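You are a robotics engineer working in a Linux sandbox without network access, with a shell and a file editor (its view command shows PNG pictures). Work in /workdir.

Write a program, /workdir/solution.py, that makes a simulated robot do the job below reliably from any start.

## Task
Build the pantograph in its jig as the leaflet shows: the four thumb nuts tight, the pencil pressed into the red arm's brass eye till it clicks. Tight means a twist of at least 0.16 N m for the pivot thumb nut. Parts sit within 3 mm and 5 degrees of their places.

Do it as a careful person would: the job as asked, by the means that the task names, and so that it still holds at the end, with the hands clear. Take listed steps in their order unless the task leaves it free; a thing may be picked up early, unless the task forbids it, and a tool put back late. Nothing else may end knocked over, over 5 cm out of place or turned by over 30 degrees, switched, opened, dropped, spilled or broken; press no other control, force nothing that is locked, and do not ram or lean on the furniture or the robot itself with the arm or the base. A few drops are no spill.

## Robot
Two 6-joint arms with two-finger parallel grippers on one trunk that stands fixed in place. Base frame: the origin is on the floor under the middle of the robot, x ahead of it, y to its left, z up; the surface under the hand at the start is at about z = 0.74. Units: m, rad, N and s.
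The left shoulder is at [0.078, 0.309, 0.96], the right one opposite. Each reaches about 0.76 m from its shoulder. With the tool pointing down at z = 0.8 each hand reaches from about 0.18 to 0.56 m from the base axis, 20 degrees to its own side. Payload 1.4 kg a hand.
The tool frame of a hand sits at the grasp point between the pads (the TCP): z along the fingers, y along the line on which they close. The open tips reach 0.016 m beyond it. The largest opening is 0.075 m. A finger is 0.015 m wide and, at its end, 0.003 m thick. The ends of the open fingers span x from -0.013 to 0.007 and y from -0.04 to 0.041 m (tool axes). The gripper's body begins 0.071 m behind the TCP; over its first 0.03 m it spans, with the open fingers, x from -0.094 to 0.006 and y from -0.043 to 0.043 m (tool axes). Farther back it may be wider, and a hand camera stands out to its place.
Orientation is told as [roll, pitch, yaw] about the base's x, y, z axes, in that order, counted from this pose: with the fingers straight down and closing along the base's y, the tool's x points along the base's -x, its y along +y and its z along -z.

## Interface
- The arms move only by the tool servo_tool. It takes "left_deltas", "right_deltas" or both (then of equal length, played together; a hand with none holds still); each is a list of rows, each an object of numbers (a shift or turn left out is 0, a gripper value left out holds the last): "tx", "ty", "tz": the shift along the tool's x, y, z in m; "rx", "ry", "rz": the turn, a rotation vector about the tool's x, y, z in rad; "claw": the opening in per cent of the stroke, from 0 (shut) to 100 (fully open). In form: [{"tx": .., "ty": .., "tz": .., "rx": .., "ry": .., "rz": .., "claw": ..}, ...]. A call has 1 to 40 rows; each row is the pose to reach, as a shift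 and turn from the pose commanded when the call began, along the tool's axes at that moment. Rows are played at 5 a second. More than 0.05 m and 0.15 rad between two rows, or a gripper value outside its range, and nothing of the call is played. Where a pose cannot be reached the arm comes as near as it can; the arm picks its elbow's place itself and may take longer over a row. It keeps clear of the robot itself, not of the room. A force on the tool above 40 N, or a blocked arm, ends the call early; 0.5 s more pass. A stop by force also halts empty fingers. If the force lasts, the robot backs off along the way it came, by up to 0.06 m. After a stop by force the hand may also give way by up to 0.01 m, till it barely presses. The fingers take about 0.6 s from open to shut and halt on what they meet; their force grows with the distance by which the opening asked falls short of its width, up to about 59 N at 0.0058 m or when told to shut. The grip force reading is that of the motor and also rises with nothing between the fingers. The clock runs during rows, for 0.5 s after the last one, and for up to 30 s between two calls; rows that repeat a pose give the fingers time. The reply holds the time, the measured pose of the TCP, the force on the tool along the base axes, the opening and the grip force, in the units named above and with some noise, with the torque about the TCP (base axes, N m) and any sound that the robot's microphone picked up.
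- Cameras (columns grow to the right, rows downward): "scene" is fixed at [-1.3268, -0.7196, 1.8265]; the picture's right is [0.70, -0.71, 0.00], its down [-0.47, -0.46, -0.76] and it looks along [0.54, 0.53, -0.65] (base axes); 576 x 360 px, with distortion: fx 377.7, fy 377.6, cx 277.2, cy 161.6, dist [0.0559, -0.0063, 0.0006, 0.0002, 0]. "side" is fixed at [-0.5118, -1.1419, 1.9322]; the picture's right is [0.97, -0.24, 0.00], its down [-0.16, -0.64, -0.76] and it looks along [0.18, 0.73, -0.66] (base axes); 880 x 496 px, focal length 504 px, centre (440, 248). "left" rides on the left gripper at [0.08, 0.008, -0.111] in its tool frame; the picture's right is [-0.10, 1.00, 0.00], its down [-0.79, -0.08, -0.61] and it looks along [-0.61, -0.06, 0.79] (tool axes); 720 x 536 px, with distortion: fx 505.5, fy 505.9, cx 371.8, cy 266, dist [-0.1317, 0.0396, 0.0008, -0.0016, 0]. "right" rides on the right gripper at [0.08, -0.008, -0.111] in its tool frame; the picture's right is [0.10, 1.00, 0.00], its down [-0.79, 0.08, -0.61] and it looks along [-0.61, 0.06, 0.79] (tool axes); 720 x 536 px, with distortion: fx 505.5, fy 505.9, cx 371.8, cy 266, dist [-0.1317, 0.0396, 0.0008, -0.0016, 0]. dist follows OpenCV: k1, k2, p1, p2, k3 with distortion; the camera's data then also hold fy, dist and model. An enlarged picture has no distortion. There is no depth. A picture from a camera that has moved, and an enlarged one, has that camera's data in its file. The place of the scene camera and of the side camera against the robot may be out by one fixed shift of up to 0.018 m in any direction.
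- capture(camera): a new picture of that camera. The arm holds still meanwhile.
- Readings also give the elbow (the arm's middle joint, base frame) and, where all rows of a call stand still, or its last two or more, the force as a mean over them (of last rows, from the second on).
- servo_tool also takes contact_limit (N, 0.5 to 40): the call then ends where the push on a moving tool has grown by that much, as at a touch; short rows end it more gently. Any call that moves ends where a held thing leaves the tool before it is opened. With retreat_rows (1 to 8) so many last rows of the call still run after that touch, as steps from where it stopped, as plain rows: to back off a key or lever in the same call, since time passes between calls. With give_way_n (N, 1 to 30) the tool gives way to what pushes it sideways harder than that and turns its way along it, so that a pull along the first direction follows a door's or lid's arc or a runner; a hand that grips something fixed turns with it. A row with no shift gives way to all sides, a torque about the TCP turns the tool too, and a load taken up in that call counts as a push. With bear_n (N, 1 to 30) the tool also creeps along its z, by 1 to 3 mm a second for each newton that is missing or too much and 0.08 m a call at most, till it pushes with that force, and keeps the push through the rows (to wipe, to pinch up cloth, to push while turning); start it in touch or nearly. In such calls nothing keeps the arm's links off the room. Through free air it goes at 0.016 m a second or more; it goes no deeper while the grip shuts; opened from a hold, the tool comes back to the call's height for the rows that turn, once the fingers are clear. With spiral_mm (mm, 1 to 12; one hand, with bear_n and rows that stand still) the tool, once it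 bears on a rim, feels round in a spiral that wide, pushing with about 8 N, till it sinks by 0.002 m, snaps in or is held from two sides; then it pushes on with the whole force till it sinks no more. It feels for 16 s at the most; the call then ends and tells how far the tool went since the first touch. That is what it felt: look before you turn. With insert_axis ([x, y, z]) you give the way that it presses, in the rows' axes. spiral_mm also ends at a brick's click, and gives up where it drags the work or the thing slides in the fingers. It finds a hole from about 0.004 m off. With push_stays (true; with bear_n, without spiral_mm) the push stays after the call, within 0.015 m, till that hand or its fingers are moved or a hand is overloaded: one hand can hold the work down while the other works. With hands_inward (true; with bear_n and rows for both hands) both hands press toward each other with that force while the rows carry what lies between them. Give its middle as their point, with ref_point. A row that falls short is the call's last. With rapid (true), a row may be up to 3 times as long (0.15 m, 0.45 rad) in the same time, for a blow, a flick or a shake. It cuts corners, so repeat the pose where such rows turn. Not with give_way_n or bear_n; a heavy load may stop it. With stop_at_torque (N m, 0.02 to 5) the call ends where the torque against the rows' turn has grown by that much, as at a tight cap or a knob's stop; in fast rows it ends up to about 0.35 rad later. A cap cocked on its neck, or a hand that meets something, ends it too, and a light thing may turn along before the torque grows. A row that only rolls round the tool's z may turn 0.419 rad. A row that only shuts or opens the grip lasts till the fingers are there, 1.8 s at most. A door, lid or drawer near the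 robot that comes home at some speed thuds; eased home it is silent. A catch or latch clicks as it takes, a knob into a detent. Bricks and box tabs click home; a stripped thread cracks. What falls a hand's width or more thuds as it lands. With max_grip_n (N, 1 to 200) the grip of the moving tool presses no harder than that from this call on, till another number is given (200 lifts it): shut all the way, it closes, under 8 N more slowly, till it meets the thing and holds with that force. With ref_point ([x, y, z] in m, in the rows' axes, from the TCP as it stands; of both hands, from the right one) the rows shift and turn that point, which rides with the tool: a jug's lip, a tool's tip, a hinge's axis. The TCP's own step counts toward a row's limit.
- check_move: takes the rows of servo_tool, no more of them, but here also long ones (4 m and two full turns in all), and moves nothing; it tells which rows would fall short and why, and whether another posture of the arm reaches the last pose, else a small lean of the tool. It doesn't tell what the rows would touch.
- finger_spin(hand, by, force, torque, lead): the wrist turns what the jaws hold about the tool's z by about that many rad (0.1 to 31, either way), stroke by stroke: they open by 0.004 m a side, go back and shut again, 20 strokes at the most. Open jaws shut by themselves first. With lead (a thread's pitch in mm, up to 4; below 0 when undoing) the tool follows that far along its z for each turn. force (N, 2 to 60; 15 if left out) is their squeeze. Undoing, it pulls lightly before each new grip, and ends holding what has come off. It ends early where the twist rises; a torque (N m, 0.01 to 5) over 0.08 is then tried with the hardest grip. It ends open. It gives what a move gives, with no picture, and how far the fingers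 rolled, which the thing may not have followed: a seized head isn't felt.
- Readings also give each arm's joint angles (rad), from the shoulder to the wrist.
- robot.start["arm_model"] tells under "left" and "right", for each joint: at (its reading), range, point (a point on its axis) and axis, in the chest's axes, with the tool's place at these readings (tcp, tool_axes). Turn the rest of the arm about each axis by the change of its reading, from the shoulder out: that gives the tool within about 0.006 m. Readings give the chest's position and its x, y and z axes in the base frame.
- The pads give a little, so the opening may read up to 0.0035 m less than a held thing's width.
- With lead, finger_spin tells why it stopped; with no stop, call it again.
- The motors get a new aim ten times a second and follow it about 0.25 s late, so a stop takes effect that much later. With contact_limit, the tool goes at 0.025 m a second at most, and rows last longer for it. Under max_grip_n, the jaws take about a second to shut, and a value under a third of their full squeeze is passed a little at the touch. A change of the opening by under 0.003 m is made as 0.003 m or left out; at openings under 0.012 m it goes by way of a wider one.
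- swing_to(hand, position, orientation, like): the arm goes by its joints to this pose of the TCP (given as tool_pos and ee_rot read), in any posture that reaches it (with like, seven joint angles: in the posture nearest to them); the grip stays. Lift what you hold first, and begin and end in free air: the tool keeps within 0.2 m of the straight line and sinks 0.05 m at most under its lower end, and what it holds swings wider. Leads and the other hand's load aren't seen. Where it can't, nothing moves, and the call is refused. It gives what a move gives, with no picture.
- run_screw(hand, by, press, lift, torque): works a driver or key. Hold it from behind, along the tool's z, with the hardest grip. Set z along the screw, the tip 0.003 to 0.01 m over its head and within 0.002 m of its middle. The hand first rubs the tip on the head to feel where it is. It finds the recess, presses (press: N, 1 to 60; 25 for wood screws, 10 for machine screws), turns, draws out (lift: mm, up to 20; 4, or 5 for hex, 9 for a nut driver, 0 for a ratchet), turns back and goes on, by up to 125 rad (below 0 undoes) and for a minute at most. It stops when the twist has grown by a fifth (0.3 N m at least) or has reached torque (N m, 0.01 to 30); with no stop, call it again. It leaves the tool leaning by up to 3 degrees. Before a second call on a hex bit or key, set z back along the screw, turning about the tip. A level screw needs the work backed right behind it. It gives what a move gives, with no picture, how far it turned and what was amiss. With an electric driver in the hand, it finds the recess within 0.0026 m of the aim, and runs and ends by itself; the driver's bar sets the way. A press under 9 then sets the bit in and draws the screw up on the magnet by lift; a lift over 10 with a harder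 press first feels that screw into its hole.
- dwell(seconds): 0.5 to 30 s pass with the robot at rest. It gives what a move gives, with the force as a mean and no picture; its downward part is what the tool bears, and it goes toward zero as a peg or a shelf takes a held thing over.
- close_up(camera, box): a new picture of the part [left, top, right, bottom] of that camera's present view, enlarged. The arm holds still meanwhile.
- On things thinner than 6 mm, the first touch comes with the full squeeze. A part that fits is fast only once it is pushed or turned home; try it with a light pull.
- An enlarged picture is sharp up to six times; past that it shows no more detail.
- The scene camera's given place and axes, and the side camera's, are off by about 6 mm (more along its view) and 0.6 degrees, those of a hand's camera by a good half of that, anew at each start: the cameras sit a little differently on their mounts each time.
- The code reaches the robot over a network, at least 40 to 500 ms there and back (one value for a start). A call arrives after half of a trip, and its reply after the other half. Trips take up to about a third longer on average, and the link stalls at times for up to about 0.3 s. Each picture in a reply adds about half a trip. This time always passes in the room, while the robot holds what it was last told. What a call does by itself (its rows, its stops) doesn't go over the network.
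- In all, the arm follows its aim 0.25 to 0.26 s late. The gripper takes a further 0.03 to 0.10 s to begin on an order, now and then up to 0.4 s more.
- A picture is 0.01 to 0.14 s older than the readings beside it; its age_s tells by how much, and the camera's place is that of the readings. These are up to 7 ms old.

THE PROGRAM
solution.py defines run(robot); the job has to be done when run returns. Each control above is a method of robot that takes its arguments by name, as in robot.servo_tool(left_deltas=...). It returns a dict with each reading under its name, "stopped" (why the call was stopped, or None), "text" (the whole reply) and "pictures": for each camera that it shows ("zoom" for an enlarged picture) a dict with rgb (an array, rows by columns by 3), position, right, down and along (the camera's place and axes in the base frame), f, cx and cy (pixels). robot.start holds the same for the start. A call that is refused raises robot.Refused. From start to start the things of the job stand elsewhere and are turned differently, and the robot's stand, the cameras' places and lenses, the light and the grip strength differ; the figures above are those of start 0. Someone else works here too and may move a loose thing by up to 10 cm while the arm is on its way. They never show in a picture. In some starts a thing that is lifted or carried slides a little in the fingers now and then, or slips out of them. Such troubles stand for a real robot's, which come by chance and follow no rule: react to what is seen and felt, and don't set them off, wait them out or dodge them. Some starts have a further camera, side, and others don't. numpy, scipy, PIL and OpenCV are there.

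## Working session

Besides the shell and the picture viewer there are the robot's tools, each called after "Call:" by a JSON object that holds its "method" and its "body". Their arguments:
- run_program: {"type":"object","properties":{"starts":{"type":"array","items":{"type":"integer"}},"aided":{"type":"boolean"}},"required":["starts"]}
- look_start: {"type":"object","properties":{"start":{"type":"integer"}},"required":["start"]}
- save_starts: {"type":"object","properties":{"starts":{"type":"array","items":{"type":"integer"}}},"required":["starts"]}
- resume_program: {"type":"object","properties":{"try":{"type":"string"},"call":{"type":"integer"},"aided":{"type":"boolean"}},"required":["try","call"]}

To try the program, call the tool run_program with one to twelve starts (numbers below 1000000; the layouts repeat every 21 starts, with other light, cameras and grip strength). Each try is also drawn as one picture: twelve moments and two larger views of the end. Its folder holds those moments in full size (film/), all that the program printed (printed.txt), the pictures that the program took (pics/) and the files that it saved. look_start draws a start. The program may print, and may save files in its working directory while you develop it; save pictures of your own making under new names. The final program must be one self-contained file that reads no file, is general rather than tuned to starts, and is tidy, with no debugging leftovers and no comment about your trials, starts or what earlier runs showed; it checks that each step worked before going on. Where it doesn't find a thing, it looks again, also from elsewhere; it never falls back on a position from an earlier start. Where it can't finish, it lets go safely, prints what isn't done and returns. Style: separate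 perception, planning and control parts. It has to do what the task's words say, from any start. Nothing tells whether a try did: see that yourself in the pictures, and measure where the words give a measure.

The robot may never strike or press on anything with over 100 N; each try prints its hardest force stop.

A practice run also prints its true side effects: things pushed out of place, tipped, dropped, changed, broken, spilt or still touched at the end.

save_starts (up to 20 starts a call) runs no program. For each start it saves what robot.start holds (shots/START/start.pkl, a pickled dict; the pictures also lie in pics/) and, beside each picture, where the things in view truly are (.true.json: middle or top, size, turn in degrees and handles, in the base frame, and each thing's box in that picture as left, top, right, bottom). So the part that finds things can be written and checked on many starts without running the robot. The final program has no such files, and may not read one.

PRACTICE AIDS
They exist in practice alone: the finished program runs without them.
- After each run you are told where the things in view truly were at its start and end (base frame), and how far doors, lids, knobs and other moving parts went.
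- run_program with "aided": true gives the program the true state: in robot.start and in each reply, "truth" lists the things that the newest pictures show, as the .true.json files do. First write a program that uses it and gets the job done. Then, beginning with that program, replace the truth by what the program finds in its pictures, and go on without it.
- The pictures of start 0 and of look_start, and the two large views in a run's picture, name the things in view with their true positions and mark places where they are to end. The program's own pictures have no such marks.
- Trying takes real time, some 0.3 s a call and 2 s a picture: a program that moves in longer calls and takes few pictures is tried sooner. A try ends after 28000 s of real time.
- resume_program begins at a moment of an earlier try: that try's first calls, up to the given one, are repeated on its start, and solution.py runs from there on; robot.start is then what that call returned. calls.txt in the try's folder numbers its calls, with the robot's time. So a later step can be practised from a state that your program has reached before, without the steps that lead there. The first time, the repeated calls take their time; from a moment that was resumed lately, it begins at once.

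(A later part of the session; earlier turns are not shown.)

```bash
cd /workdir; ls; wc -l src/*.py; cat solution.py | head -30; cat dev/h.py
```

```text
dev
dump.py
m1.png
m2.png
m3.png
mont.py
pics
rot.py
runs
shots
solution.py
src
start0
   150 src/10_geometry.py
   156 src/15_shapes.py
    91 src/20_things.py
   108 src/25_robot.py
   169 src/30_vision.py
    72 src/35_jig.py
   215 src/40_parts.py
    80 src/45_calibration.py
   235 src/50_scene.py
    62 src/60_terrain.py
    87 src/62_grasps.py
   213 src/64_planner.py
   214 src/70_arm.py
   216 src/80_worker.py
   150 src/85_skills.py
   247 src/90_job.py
  2465 total
exec(open('/workdir/dev/h.py').read())
def run(robot):
    spy=Spy(robot); job=Job(spy); arm=job.arms[0]
    arm.synchronise()
    q=arm.q.copy()
    try:
        arm.run([q+np.eye(6)[5]*0.2*k for k in range(1,5)],0,fingers_first=True,rapid=True,max_grip_n=40,stop_at_torque=0.22)
        print('rapid ok',arm.q-q,spy.clock,len(spy.log[-1][2]['right_deltas']),extra(spy.log[-1][3]))
    except Exception as e: print('ERR',repr(e))
    for e in (0.7,0.55,0.48,0.44):
        g=np.array([0,1.15-e*0.5,e,1.0,np.pi/2,0])
        try:
            arm.run([g]); print(e,np.round(arm.q-g,3),np.round(arm.pose[:3,3],3),extra(spy.log[-1][3]))
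        except Exception as ex: print('ERR',e,repr(ex),extra(spy.log[-2][3]))
import sys; sys.path.insert(0,'/workdir/dev')
sys.dont_write_bytecode=True
import panto
from panto import *
import traceback
exec(open('/workdir/dev/dbg.py').read())
class Spy:
    def __init__(s,robot,n=0):
        s.r=robot; s.n=n; s.npic=0; s.start=robot.start; s.Refused=robot.Refused; s.log=[]; s.clock=0; s.truth=robot.start.get('truth')
    def __getattr__(s,name):
        if name.startswith('__'): raise AttributeError(name)
        f=getattr(s.r,name)
        def call(**kw):
            r=f(**kw); s.n+=1; s.npic+=name in('capture','close_up')
            s.clock=r.get('clock',s.clock); s.truth=r.get('truth',s.truth)
            s.log.append((s.n,name,kw,{k:v for k,v in r.items() if k!='pictures'}))
            return r
        return call
def checkpoint(w,label):
    spy=w.arms[0].robot
    for a in w.arms: a.robot=None
    pickle.dump((spy.n,w),open(f'ck_{label}.pkl','wb'))
    for a in w.arms: a.robot=spy
    print(f'[ck {label} call {spy.n} t={spy.clock:.0f}]')
def restore(robot,path):
    n,w=pickle.load(open(path,'rb'))
    spy=Spy(robot,n)
    for a in w.arms: a.robot=spy; a.__dict__.setdefault('clicked',False); a.__dict__.setdefault('in_step',True)
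    return spy,w
def savelog(spy): pickle.dump(spy.log,open('log.pkl','wb'))
def mm(v): return np.round(np.array(v)*1000,1)
def describe(T):
    return f'{mm(T[:3,3])} yaw {np.degrees(heading(T[:3,0])):.0f} tilt {np.degrees(np.arccos(np.clip(T[2,2],-1,1))):.1f}'
def tooldesc(T):
    return f'{mm(T[:3,3])} lean {np.degrees(np.arccos(np.clip(-T[2,2],-1,1))):.0f} yaw {np.degrees(heading(T[:3,1]))-90:.0f}'
def seat_pose(S,name): return S.jig@pose(SEAT[name]-Z*JIG_THICKNESS)
def near_truth(spy,kind,p):
    ts=[t for t in (spy.truth or []) if kind in t['name']]
    return min(ts,key=lambda t:norm(np.array(t['centre'])-p)) if ts else None
def tr(spy,kind,p):
    t=near_truth(spy,kind,p)
    return t and (t['centre'],t['yaw'],t['tilt'],t['foot_top_z'])
def extra(r):
    return ' | '.join(l for l in r['text'].split('\n') if not any(l.startswith(k) for k in('left_','right_','chest','clock','right joints','left joints','stops so far')))
def choose(w,kind,goal):
    ms=[(plan_move(w.scene,w.arms,t,goal),t) for t in w.scene.loose(kind)]
    ms=[x for x in ms if x[0]]
    return min(ms,key=lambda x:x[0].cost)
def say(step,t,m):
    print(step.name,m.arm.name,'final' if m.final else 'RELAY',round(m.cost,1),m.grasp.width,tooldesc(t.pose@m.grasp.tool),'->',tooldesc(m.goal@m.grasp.tool))
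def heldpic(arm):
    tp=tool_picture(arm,arm.last_picture); return draw(tp,[(shown(tp,arm.held.shape,arm.hold),(0,0,255))])
def seenpic(w,arm,t):
    p=w.scene.view(arm,arm.last_picture); return draw(p,[(shown(p,t.shape,t.pose),(0,0,255))])
def small(ims,n,name,k=0.5): montage([cv2.resize(i,None,fx=k,fy=k,interpolation=cv2.INTER_AREA) for i in ims],n,name)
def get(w,step,ims):
    for k in range(3):
        try: return get1(w,step,ims)
        except Trouble as e:
            print('TROUBLE',e)
            for a in w.arms:
                if not a.parked: a.move(shifted(a.pose,Z*0.04))
def get1(w,step,ims):
    goal=w.scene.jig@step.place
    while True:
        m,t=choose(w,step.kind,goal); w.inspect(m.arm,t,t.pose@m.grasp.tool)
        m,t=choose(w,step.kind,goal); say(step,t,m); arm=m.arm
        ex=w.examine
        def spyex(arm,t):
            try: ex(arm,t)
            finally: ims.append(seenpic(w,arm,t)); print(' seen',describe(t.pose))
        w.examine=spyex
        try: w.pick(t,m)
        finally: del w.examine
        fit=w.carry(arm,m.goal,0.04); ims.append(heldpic(arm))
        print(' held',arm.opening,round(fit.support,2),fit.count,mm(to_twist(arm.hold@m.grasp.tool)))
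        if m.final: return m,t
        w.lay_down(arm,m.goal); w.let_go(arm)
def trace(w,spy):
    """Prints what the skills do."""
    import functools
    def wrapm(cls,name,after):
        f=getattr(cls,name)
        if hasattr(f,'orig'): f=f.orig
        def g(self,*a,**k):
            r=f(self,*a,**k); after(self,r,*a); return r
        g.orig=f; setattr(cls,name,g)
    def pre(): return f'[{spy.n} {spy.clock:.0f}s]'
    wrapm(Worker,'check_hold',lambda s,fit,arm:print(pre(),'  hold',round(fit.support,2),fit.count,mm(to_twist(arm.hold@arm.grasp.tool)),arm.opening))
    def worked(arm,r,stages,point,*a):
        T=arm.load; print(pre(),'  work',mm(apply(inv(w.scene.jig),apply(T,point))),'tilt',round(np.degrees(np.arccos(np.clip(T[2,2],-1,1))),1),spy.log[-1][3][arm.name+'_contact_force'],extra(spy.log[-1][3]))
    wrapm(Arm,'work',worked)
    def ran(arm,r,*a):
        kw=spy.log[-1][2]; rep=spy.log[-1][3]
        if kw.get('max_grip_n')==TURNING_GRIP: print(pre(),'  stroke',arm.twist,arm.opening,rep[arm.name+'_contact_force'],extra(rep))
        elif extra(rep): print(pre(),'  note',extra(rep))
    wrapm(Arm,'run',ran)
def short(T): return f'{np.round(T[:3,3]*1000).astype(int)} L{np.degrees(np.arccos(np.clip(-T[2,2],-1,1))):.0f} y{np.degrees(wrap(heading(T[:3,1])-np.pi/2)):.0f}'
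def watch(job,spy,pics=True):
    """Logs what the job does, saves checkpoints and overlay pictures."""
    def pre(): return f'[{spy.n} {spy.clock:.0f}s]'
    def wrapm(cls,name,before=None,after=None):
        f=getattr(cls,name); f=getattr(f,'orig',f)
        def g(self,*a,**k):
            if before: before(self,*a)
            r=f(self,*a,**k)
            if after: after(self,r,*a)
            return r
        g.orig=f; setattr(cls,name,g)
    def wrapf(name,after):
        f=getattr(panto,name); f=getattr(f,'orig',f)
        def g(*a,**k):
            r=f(*a,**k); after(r,*a); return r
        g.orig=f; setattr(panto,name,g)
    os.makedirs('o',exist_ok=True)
    def save(tag,im): cv2.imwrite(f'o/{spy.n:04d}_{tag}.jpg',im)
    def ck(self,step):
        sb=self.setbacks; self.setbacks=None
        checkpoint(self,f'{spy.n}'); self.setbacks=sb
        print(pre(),'STEP',step.name,flush=True); savelog(spy)
    wrapm(Job,'perform',ck)
    wrapm(Job,'regroup',lambda s,step:print(pre(),'REGROUP',[(a.name,a.held and a.held.kind,a.opening) for a in s.arms if not a.parked]))
    wrapm(Worker,'prepare',None,lambda s,r:print(pre(),'prepared',describe(s.scene.jig),[(t.kind[:8],round(t.score,2),*np.round(t.middle[:2]*100).astype(int).tolist()) for t in s.scene.things]))
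    wrapm(Worker,'survey',lambda s,*a:print(pre(),'survey'))
    wrapm(Worker,'seek',lambda s,k,p,e:print(pre(),'seek',mm(p)))
    wrapm(Worker,'inspect',None,lambda s,r,arm,t,*a:None if t in r else print(pre(),' inspect: not seen',t.kind,mm(t.middle),t in s.scene.things))
    wrapm(Worker,'pick',lambda s,t,m:print(pre(),' pick',t.kind,round(t.score,2),m.arm.name,'final' if m.final else 'RELAY',round(m.cost,1),m.grasp.width,'rough'*m.grasp.rough,short(t.pose@m.grasp.tool),'->',m.goal is not None and short(m.goal@m.grasp.tool),'lying'*int(t.pose[2,2]<0.9)))
    wrapm(Worker,'press',lambda s,p,*a:print(pre(),' press',mm(apply(inv(s.scene.jig),p))))
    def measured(s,fit,pic,mat,t):
        if fit is None: print(pre(),'  measure hidden'); save('meas',draw(pic,[(shown(pic,t.shape,t.pose),(0,0,255))])); return
        print(pre(),'  measure',t.kind,round(fit.support,2),fit.count,mm(fit.pose[:3,3]-t.pose[:3,3]),describe(fit.pose))
        save('meas',draw(pic,[(shown(pic,t.shape,fit.pose),(0,0,255))]))
    wrapm(Scene,'measure',None,measured)
    def seated(s,fit,pic,t,T):
        print(pre(),'  seated',t.kind,round(fit.support,2),fit.count,mm(apply(fit.pose,t.shape.middle)-apply(T,t.shape.middle)))
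        save('seat',draw(pic,[(shown(pic,t.shape,fit.pose),(0,0,255))]))
    wrapm(Scene,'measure_seated',None,seated)
    def held(fit,arm,data):
        d=to_twist(fit.pose@arm.grasp.tool)
        print(pre(),'  hold',round(fit.support,2),fit.count,mm(d[:3]),np.round(np.degrees(d[3:]),1),arm.opening)
        tp=tool_picture(arm,data); save('hold',draw(tp,[(shown(tp,arm.held.shape,fit.pose),(0,0,255))]))
    wrapf('locate_held',held)
    def worked(arm,r,stages,point,*a):
        T=arm.load; print(pre(),'  work',mm(apply(inv(job.scene.jig),apply(T,point))),'tilt',round(np.degrees(np.arccos(np.clip(T[2,2],-1,1))),1),spy.log[-1][3][arm.name+'_contact_force'],extra(spy.log[-1][3]))
    wrapm(Arm,'work',None,worked)
    strokes=[]
    def ran(arm,r,*a):
        rep=spy.log[-1][3]
        if extra(rep): print(pre(),'  note',extra(rep)[:200])
    wrapm(Arm,'run',None,ran)
    wrapf('plan_strokes',lambda p,*a:(strokes.clear(),print(pre(),' strokes',p and (p.arm.name,np.round(np.degrees(p[2:]))))))
    tw=getattr(Fitter.twist,'orig',Fitter.twist)
    def twist(arm,stroke,pad):
        n=len(spy.log); r=tw(arm,stroke,pad); rep=spy.log[n][3]
        strokes.append(f"{rep[arm.name+'_ft_torque'][2]:.2f}"+(f'!{np.linalg.norm(stroke-arm.q,axis=1).argmin()}/{len(stroke)}' if r else ''))
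        if r and extra(rep).count('|'): print(pre(),'  note',extra(rep)[:250])
        return r
    twist.orig=tw; Fitter.twist=staticmethod(twist)
    tg=getattr(Fitter.tighten,'orig',Fitter.tighten)
    def tighten(s,*a):
        try: return tg(s,*a)
        finally: print(pre(),'  twists',' '.join(strokes))
    tighten.orig=tg; Fitter.tighten=tighten
def dump_cases(job,spy):
    """Saves the state at each perception call, to be run again offline."""
    import zlib
    os.makedirs('cases',exist_ok=True)
    def put(tag,pic,**kw):
        saved=[(a.robot,a.last_picture) for a in job.arms]; sb=job.setbacks; job.setbacks=None
        for a in job.arms: a.robot=a.last_picture=None
        d=dict(kw,job=job,n=spy.n,npic=spy.npic,tag=tag,pose=pic and pic.pose,hidden=pic and pic.hidden)
        open(f'cases/{spy.n:04d}_{tag}.z','wb').write(zlib.compress(pickle.dumps(d),1))
        for a,(r,l) in zip(job.arms,saved): a.robot,a.last_picture=r,l
        job.setbacks=sb
    def hook(cls,name,f):
        g=getattr(cls,name)
        def h(*a,**k): f(*a,**k); return g(*a,**k)
        h.orig=getattr(g,'orig',g); setattr(cls,name,h)
    hook(Scene,'search',lambda s,arm,pic,kinds,*a,**k:put('search',pic,arm=arm,kinds=tuple(kinds),caller=sys._getframe(2).f_code.co_name))
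    hook(Scene,'measure',lambda s,pic,mat,t:put('measure',pic,thing=t,T=t.pose))
    hook(Scene,'measure_seated',lambda s,pic,t,T,*a,**k:put('seated',pic,thing=t,T=T))
    hook(panto,'locate_held',lambda arm,data:put('held',None,arm=arm))
def case(run,n,tag=''):
    import zlib,types
    f=n if isinstance(n,str) else glob.glob(f'/workdir/runs/{run}/cases/{n:04d}_{tag}*.z')[0]
    c=types.SimpleNamespace(**pickle.loads(zlib.decompress(open(f,'rb').read())))
    c.run=run; c.data=load_pic(pic_files(run)[c.npic-1]); c.scene=c.job.scene
    if c.pose is not None: c.pic=Picture(c.data,c.pose); c.pic.hidden=c.hidden
    return c
def pic_files(run): return sorted((f for f in glob.glob(f'/workdir/runs/{run}/pics/*.png') if not os.path.basename(f).startswith('000_')),key=lambda f:int(os.path.basename(f).split('_')[0]))
def load_pic(f):
    d=json.load(open(f[:-4]+'.json')); d['rgb']=cv2.imread(f)[...,::-1].copy(); return d
def play(robot,path=None,until=None,most=None):
    if most: panto.MOST_FAILURES=most
    if path:
        spy,job=restore(robot,path); job.setbacks=(Trouble,robot.Refused)
    else:
        spy=Spy(robot); job=Job(spy)
    watch(job,spy); dump_cases(job,spy)
    if until:
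        ns=Job.next_step
        Job.next_step=lambda s:None if until in s.done else ns(s)
    try:
        job.build(); job.withdraw()
    except Exception:
        traceback.print_exc(file=sys.stdout)
    savelog(spy)
    out=sys.stdout
    print(' '*6000+'RESULT',f'{spy.clock:.0f}s',dict(job.failures),'undone',[s.name for g in LEAFLET for s in g if s.name not in job.done])
```

```bash
cd /workdir; cat src/25_robot.py src/70_arm.py
```

```text
# ----------------------------------------------------------------------------
# The robot: its gripper's shape and its arms' kinematics
# ----------------------------------------------------------------------------

STROKE = 0.075
FINGER_PIECES = [np.array(points) / 1000 for points in (
    [(7.3, 0, 12.8), (7.3, 2.2, 12.8), (-7, 0, 15), (-7, 3, 15), (7.5, 0, -16), (7.5, 7, -16),
     (-31, 0, -16), (-31, 6, -16)],
    [(7.5, 0, -16), (7.5, 7, -16), (-31, 0, -16), (-31, 6, -16), (8, 0, -71), (8, 24, -71), (8, 24, -55),
     (-66, 0, -50), (-66, 8, -50), (-94, 0, -66), (-94, 12, -66)])]
FINGER_SOLIDS = {side: [Solid(piece * (1, side, 1)) for piece in FINGER_PIECES] for side in (-1, 1)}
PALM = Solid(box_corners((-0.096, -0.048, -0.105), (0.010, 0.048, -0.068)))
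RAIL = Solid(box_corners((-0.02, -0.075, -0.09), (0.011, 0.075, -0.066)))
WRIST = Solid(box_corners((-0.085, -0.04, -0.21), (-0.005, 0.04, -0.105)))
CAMERA_BODY = Solid(box_corners((-0.016, -0.02, -0.022), (0.008, 0.02, 0.003))).at(pose((0.08, 0, -0.111), ry(-0.657)))
HAND_OUTLINE = np.vstack([skin(PALM, 0.03), skin(RAIL, 0.03), skin(WRIST, 0.04), skin(CAMERA_BODY, 0.03),
                          box_corners((0, -0.045, -0.03), (0, 0.045, 0.015))])

HARD_RANGE = np.array([[-2.58, 3.01], [-1.53, 2.05], [0.42, 3.05], [-1.53, 1.53], [0.04, 3.1], [-2.05, 2.05]])
JOINT_RANGE = HARD_RANGE + np.outer([0.03, 0.05, 0.08, 0.04, 0.04, 0.04], [1, -1])
LINKS = np.array([(0.02, 0, 0), (0, 0, 0.264), (-0.06, 0, 0.245), (0, 0, 0.074), (0, 0, 0), (0.044, 0, 0.1663)])
LINK_MASSES = ((1, 1.4, (0, 0, 0.13)), (2, 1.0, (-0.05, 0, 0.12)), (3, 0.45, (0, 0, 0.05)),
               (4, 0.4, (0, 0, 0)), (5, 0.8, (0, 0, 0.07)))


def fingers(opening):
    return [solid.at(pose(Y * side * opening / 2)) for side in (-1, 1) for solid in FINGER_SOLIDS[side]]


def finger_edges(opening):
    """The fingers' outer front edges and their ends, in the tool's frame."""
    parts = []
    for side in (-1, 1):
        tip, knee, bend, root = (np.array([(7.25, 1.57, 12.8), (7.3, 6.8, -16.4), (7.5, 7.2, -16.4), (7.55, 23.3, -54.9)])
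                                 / 1000 + Y * opening / 2) * (1, side, 1)
        parts += [line_edges(tip, knee, -side * Y, 14, DARK, 0.08), line_edges(bend, root, -side * Y, 14, DARK, 0.12),
                  line_edges(tip, tip - side * Y * 0.002, -Z, 3, DARK, 0.3)]
    return join(parts)


def tool_turn(yaw, lean):
    """Fingers down, then leaning ahead by lean with the camera behind and low, then turned by yaw."""
    return rz(yaw) @ ry(-lean) @ DOWN


class Chain:
    """An arm's six joints, as the motors' readings have them."""

    def __init__(self, side, shoulder):
        self.side, self.shoulder = side, np.array(shoulder, float)
        self.axes = np.array([Z * side, Y, Y, Y, X * side, Z * side])

    def frames(self, q):
        s, T, frames = self.side, pose(self.shoulder), []
        for R, link in zip((rz(s * q[0]), ry(q[1]), ry(q[2]), ry(q[3]), rx(s * (q[4] - np.pi / 2)), rz(s * q[5])), LINKS):
            frames.append(pose(T[:3, 3], T[:3, :3] @ R))
            T = pose(apply(frames[-1], link), frames[-1][:3, :3])
        return np.array(frames + [T])

    def tool(self, q):
        return self.frames(q)[6]

    def jacobian(self, q, point=(0, 0, 0)):
        """How a point of the tool shifts and turns with each joint, in the base's axes."""
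        frames = self.frames(q)
        axes = np.einsum("jab,jb->ja", frames[:6, :3, :3], self.axes)
        return np.vstack([np.cross(axes, apply(frames[6], point) - frames[:6, :3, 3]).T, axes.T])

    def weight(self, q):
        """The torque of the arm's own weight on each joint."""
        frames = self.frames(q)
        axes = np.einsum("jab,jb->ja", frames[:6, :3, :3], self.axes)
        torque = np.zeros(6)
        for link, mass, centre in LINK_MASSES:
            arm = apply(frames[link], centre) - frames[:6, :3, 3]
            torque += 9.81 * mass * (arm[:, 0] * axes[:, 1] - arm[:, 1] * axes[:, 0]) * (np.arange(6) <= link)
        return torque

    def body_room(self, q):
        """How far the hand is from the plate and the foot on which the arm stands."""
        x, y, z = (apply(self.tool(q), HAND_OUTLINE) - self.shoulder).T
        plate = np.maximum.reduce([x - 0.12, -self.side * y - 0.148, abs(z + 0.1265) - 0.0075])
        return min(plate.min(), np.maximum(np.hypot(x, y) - 0.05, z - 0.051).min())

    def joints(self, T):
        """Joint angles for tool poses. A pose out of reach gives a straight elbow."""
        R = T[..., :3, :3]
        wrist = T[..., :3, 3] - R @ LINKS[5] - self.shoulder
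        azimuth = np.arctan2(wrist[..., 1], wrist[..., 0])
        c, s = np.cos(azimuth)[..., None], np.sin(azimuth)[..., None]
        out, across, up = c * R[..., 0, :] + s * R[..., 1, :], c * R[..., 1, :] - s * R[..., 0, :], R[..., 2, :]
        pitch = np.arctan2(out[..., 2], up[..., 2]) % (2 * np.pi)
        c, s = np.cos(pitch)[..., None], np.sin(pitch)[..., None]
        first, last = c * out - s * up, s * out + c * up
        roll, spin = np.arctan2(-across[..., 2], last[..., 2]), np.arctan2(-first[..., 1], first[..., 0])
        r = np.hypot(wrist[..., 0], wrist[..., 1]) - LINKS[0, 0] - LINKS[3, 2] * np.sin(pitch)
        z = wrist[..., 2] - LINKS[3, 2] * np.cos(pitch)
        upper, lower = LINKS[1, 2], norm(LINKS[2])
        bend = np.arccos(np.clip((r * r + z * z - upper ** 2 - lower ** 2) / (2 * upper * lower), -1, 1))
        shoulder = np.arctan2(r, z) - np.arctan2(lower * np.sin(bend), upper + lower * np.cos(bend))
        elbow = bend + np.arctan2(-LINKS[2, 0], LINKS[2, 2])
        return np.stack([self.side * azimuth, shoulder, elbow, pitch - shoulder - elbow,
                         self.side * roll + np.pi / 2, self.side * spin], -1)


def joint_room(q):
    """How far the joints are from their nearest limit."""
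    return np.minimum(q - JOINT_RANGE[:, 0], JOINT_RANGE[:, 1] - q).min(-1)

# ----------------------------------------------------------------------------
# Control: one arm. Its joints are springs with friction, so each is aimed past its goal.
# ----------------------------------------------------------------------------

STIFFNESS = np.array([80, 75, 80, 10, 10, 10.0])
LAG = np.array([6.5, 8, 9, 12, 12.5, 12]) / 1000
LAG_BY_LOAD = np.array([0, 1.7, 1.2, 4, 4, 0]) / 1000
SAG_BY_LOAD = np.array([0, -0.3, -0.5, 2, 0, 0]) / 1000
SCATTER = np.array([1.8, 3.5, 5, 3, 2.2, 2.2]) / 1000
SHOULDER_JOINT = np.eye(6)[1]
HOME = np.array([-0.6, 0.0, 1.55, 1.35, np.pi / 2, 0])
SUBSETS = np.array(list(itertools.product((False, True), repeat=6)))


class Trouble(Exception):
    """A step did not go as planned."""


class Stop(Trouble):
    """The robot ended a move early."""


def servo_row(step, opening):
    row = dict(zip(("tx", "ty", "tz", "rx", "ry", "rz"), map(float, to_twist(step))))
    return row if opening is None else dict(row, claw=float(np.clip(100 * opening / STROKE, 0, 100)))


def fewest_joints(J, miss):
    """A step of the joints against a miss. Each joint that moves adds its scatter, so few are used."""
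    options = []
    for subset in SUBSETS[1:]:
        step, used = np.zeros(6), J[:, subset]
        step[subset] = np.linalg.solve(used.T @ used + np.eye(subset.sum()) / 0.05 ** 2, used.T @ miss)
        options.append((norm(miss - J @ step) ** 2 + norm(used * SCATTER[subset]) ** 2 + 0.01 * subset.sum(), step))
    return min(options, key=lambda option: option[0])[1]


class Arm:
    def __init__(self, robot, name):
        start = robot.start
        self.robot, self.name = robot, name
        first, second = start["arm_model"][name]["point"][:2]
        self.chain = Chain(-1 if name == "left" else 1, np.add(start["chest position"], [*first[:2], second[2]]))
        self.q, self.slack, self.clicked = np.delete(start[name + "_joint angles"], 2), np.zeros(6), False
        self.read(start)
        self.aim = self.q.copy()
        mount = inv(self.chain.tool(self.q)) @ reported_pose(start["pictures"][name])
        self.calibration = Calibration(self.chain, mount)
        self.held = self.hold = self.grasp = self.taken_at = self.last_picture = None
        self.home, self.parked, self.in_step, self.troubles = HOME, False, True, []

    @property
    def pose(self):
        return self.calibration.tool(self.q, self.slack)

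    @property
    def load(self):
        """The pose of the held thing."""
        return self.pose @ self.hold

    @property
    def empty(self):
        return self.opening < 0.002

    def spans(self, width):
        """Whether the shut fingers have something of this width between them."""
        return abs(self.opening + 0.001 - width) < 0.003

    def read(self, reply, route=()):
        """Takes in a reply's readings. route is the way that the joints were meant to come."""
        q = np.delete(reply[self.name + "_joint angles"], 2)
        T = self.chain.tool(q)
        R = Rotation.from_euler("xyz", reply[self.name + "_ee_rot"]).as_matrix() @ DOWN
        miss = np.r_[reply[self.name + "_tool_pos"] - T[:3, 3], rotvec(R @ T[:3, :3].T)]
        weight = np.r_[5, 5, 5, 1, 1, 1]
        J = self.chain.jacobian(q) * weight[:, None]
        self.arrive(q + np.linalg.solve(J.T @ J + np.eye(6), J.T @ (miss * weight)), route)
        self.opening = reply[self.name + "_opening"]
        self.push = reply[self.name + "_contact_force"][2]
        self.clicked |= any(word in str(reply.get("heard")) for word in ("click", "snap"))

    def arrive(self, q, route=()):
        slack = np.clip(self.slack - (q - self.q) / PLAY, -1, 1)
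        for point in route:
            slack = np.where(abs(q - point) > 0.012, np.sign(point - q), slack)
        self.q, self.slack = q, slack

    def picture(self, box=None):
        if box is None:
            data = self.robot.capture(camera=self.name)["pictures"][self.name]
        else:
            data = self.robot.close_up(camera=self.name, box=[int(side) for side in box])["pictures"]["zoom"]
        self.arrive(self.chain.joints(reported_pose(data) @ inv(self.calibration.mount)))
        self.last_picture = data
        return data

    def play(self, aims, opening=None, route=(), **options):
        """Plays joint aims as rows, with further rows where a step is too long. There is one opening, or one for each aim."""
        steps, last, pace = [], self.aim, 2 if options.get("rapid") else 1
        for aim, width in zip(np.clip(aims, *HARD_RANGE.T), np.broadcast_to(opening, len(aims))):
            speeds = [self.chain.jacobian(q) @ (aim - last) for q in (last, (last + aim) / 2, aim)]
            count = int(max(max(norm(v[:3]) / 0.046, norm(v[3:]) / 0.14) for v in speeds) / pace) + 1
            steps += [(q, width) for q in np.linspace(last, aim, count + 1)[1:]]
            last = aim
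        while steps:
            batch, steps, origin = steps[:40], steps[40:], inv(self.chain.tool(self.aim))
            rows = [servo_row(origin @ self.chain.tool(aim), width) for aim, width in batch]
            reply = self.robot.servo_tool(**{self.name + "_deltas": rows}, **options)
            self.aim = batch[-1][0]
            self.read(reply, route)
            if reply["stopped"] or "out of reach" in reply["text"]:
                self.synchronise()
                raise Stop(f"the {self.name} arm was stopped: {reply['stopped'] or 'out of reach'}")

    def synchronise(self):
        """Rows count from the commanded pose, which stops and shortfalls change: this sets it outright."""
        self.aim = np.clip(self.q + self.lead(self.q, 0), *HARD_RANGE.T)
        T = self.chain.tool(self.aim)
        orientation = Rotation.from_matrix(T[:3, :3] @ DOWN).as_euler("xyz")
        self.in_step = False
        with contextlib.suppress(self.robot.Refused):
            self.read(self.robot.swing_to(hand=self.name, position=T[:3, 3].tolist(), orientation=orientation.tolist(),
                                          like=np.insert(self.aim, 2, 0).tolist()))
            self.in_step = True

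    def lead(self, q, direction):
        """How far past its goal each joint has to be aimed; direction runs from -1 to 1."""
        load = self.chain.weight(q)
        return SAG_BY_LOAD * load + direction * (LAG + LAG_BY_LOAD * abs(load))

    def run(self, route, opening=None, forces=None, point=(0, 0, 0), fingers_first=False, **options):
        """Takes the joints along a route. forces, one for each step, are to act at a point of the tool.

        Where the fingers open first, the arm stops pushing before they do.
        """
        trail, aims, pause = self.q, [], []
        for k, q in enumerate(route):
            trail = q - np.clip(q - trail, -0.004, 0.004)
            direction = (q - trail) / 0.004
            aims.append(q + self.lead(q, direction) + self.calibration.x[Calibration.SLACK] * direction)
            if forces is not None:
                aims[-1] = aims[-1] + self.chain.jacobian(q, point)[:3].T @ forces[k] / STIFFNESS
        aims += aims[-1:]
        if fingers_first:
            pause = [self.q + self.lead(self.q, 0)] * 2 * (opening > self.opening)
            aims = (pause[:1] or [self.aim]) + aims
        self.play(pause + aims, [None] * len(pause) + [opening] * len(aims), route[:-1], **options)

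    def lowering(self, drop, point):
        """A route on which the shoulder alone lowers a point of the tool."""
        turn = -drop / self.chain.jacobian(self.q, point)[2, 1]
        return [self.q + SHOULDER_JOINT * turn * k for k in ((0.3, 0.65, 1, 1) if drop else (0,))]

    def work(self, stages, point, drop=0.0):
        """Lowers the held thing by drop, then takes it through stages.

        A stage is the thing's pose (None to stay), the force at its point by then, and a number of rows.
        """
        point = apply(self.hold, point)
        route = self.lowering(drop, point)
        forces = [0 * Z] * len(route)
        start = self.calibration.tool(route[-1], self.slack) @ self.hold
        for T, force, count in stages:
            shares = np.linspace(0, 1, count + 1)[1:]
            route += [route[-1] if T is None else self.calibration.motors(between(start, T, k) @ inv(self.hold))
                      for k in shares]
            forces += [forces[-1] + (force - forces[-1]) * k for k in shares]
            start = start if T is None else T
        self.run(route, forces=forces, point=point)

    def line(self, T, step=0.02):
        """The joints' route for a straight move of the tool."""
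        start, miss = self.pose, self.miss(T)
        count = int(max(norm(miss[:3]), 0.3 * norm(miss[3:])) / step) + 1
        return [self.calibration.motors(between(start, T, k)) for k in np.linspace(0, 1, count + 1)[1:]]

    def move(self, T, step=0.02, **options):
        self.run(self.line(T, step), **options)

    def miss(self, T, point=(0, 0, 0)):
        """The shift of a point of the tool and the turn that are left to reach T, in the base's axes."""
        now = self.pose
        return np.r_[apply(T, point) - apply(now, point), rotvec(T[:3, :3] @ now[:3, :3].T)]

    def settle(self, T, within, point=(0, 0, 0), landing=False, tries=8):
        """Nudges the joints till the tool is within the given shifts and turns of T.

        When landing, it is enough that the shoulder alone can bring it there.
        """
        for attempt in range(tries + 1):
            miss, J = self.miss(T, point), self.chain.jacobian(self.q, point)
            if landing:
                arc = J[:, 1] / J[2, 1]
                miss, J = miss - arc * miss[2], J - np.outer(arc, J[2])
            miss, J = miss / within, J / within[:, None]
            if norm(miss) < 1 + 0.1 * attempt or attempt == tries:
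                return norm(miss)
            step = fewest_joints(J, miss)
            direction = np.sign(step) * (abs(step) > 0.0005)
            step += self.calibration.x[Calibration.SLACK] * (self.slack + direction) * abs(direction)
            aim = self.q + step + self.lead(self.q, direction)
            self.play([aim + direction * np.clip((self.aim + 0.7 * step - aim) * direction, 0, 0.015)])

    def poise(self, T, point, within, height=0.005):
        """Brings the held thing, or else the tool, over T so that the shoulder alone can lower it there. Tells how far."""
        tool, point = (T @ inv(self.hold), apply(self.hold, point)) if self.held else (T, point)
        q = self.calibration.motors(tool)
        self.move(self.calibration.tool(q + SHOULDER_JOINT * height / self.chain.jacobian(q, point)[2, 1], 0), 0.008)
        self.settle(tool, within, point, landing=True)
        return -self.miss(tool, point)[2]

    def grip(self, opening, force=200):
        self.run([], opening, fingers_first=True, max_grip_n=force)
```

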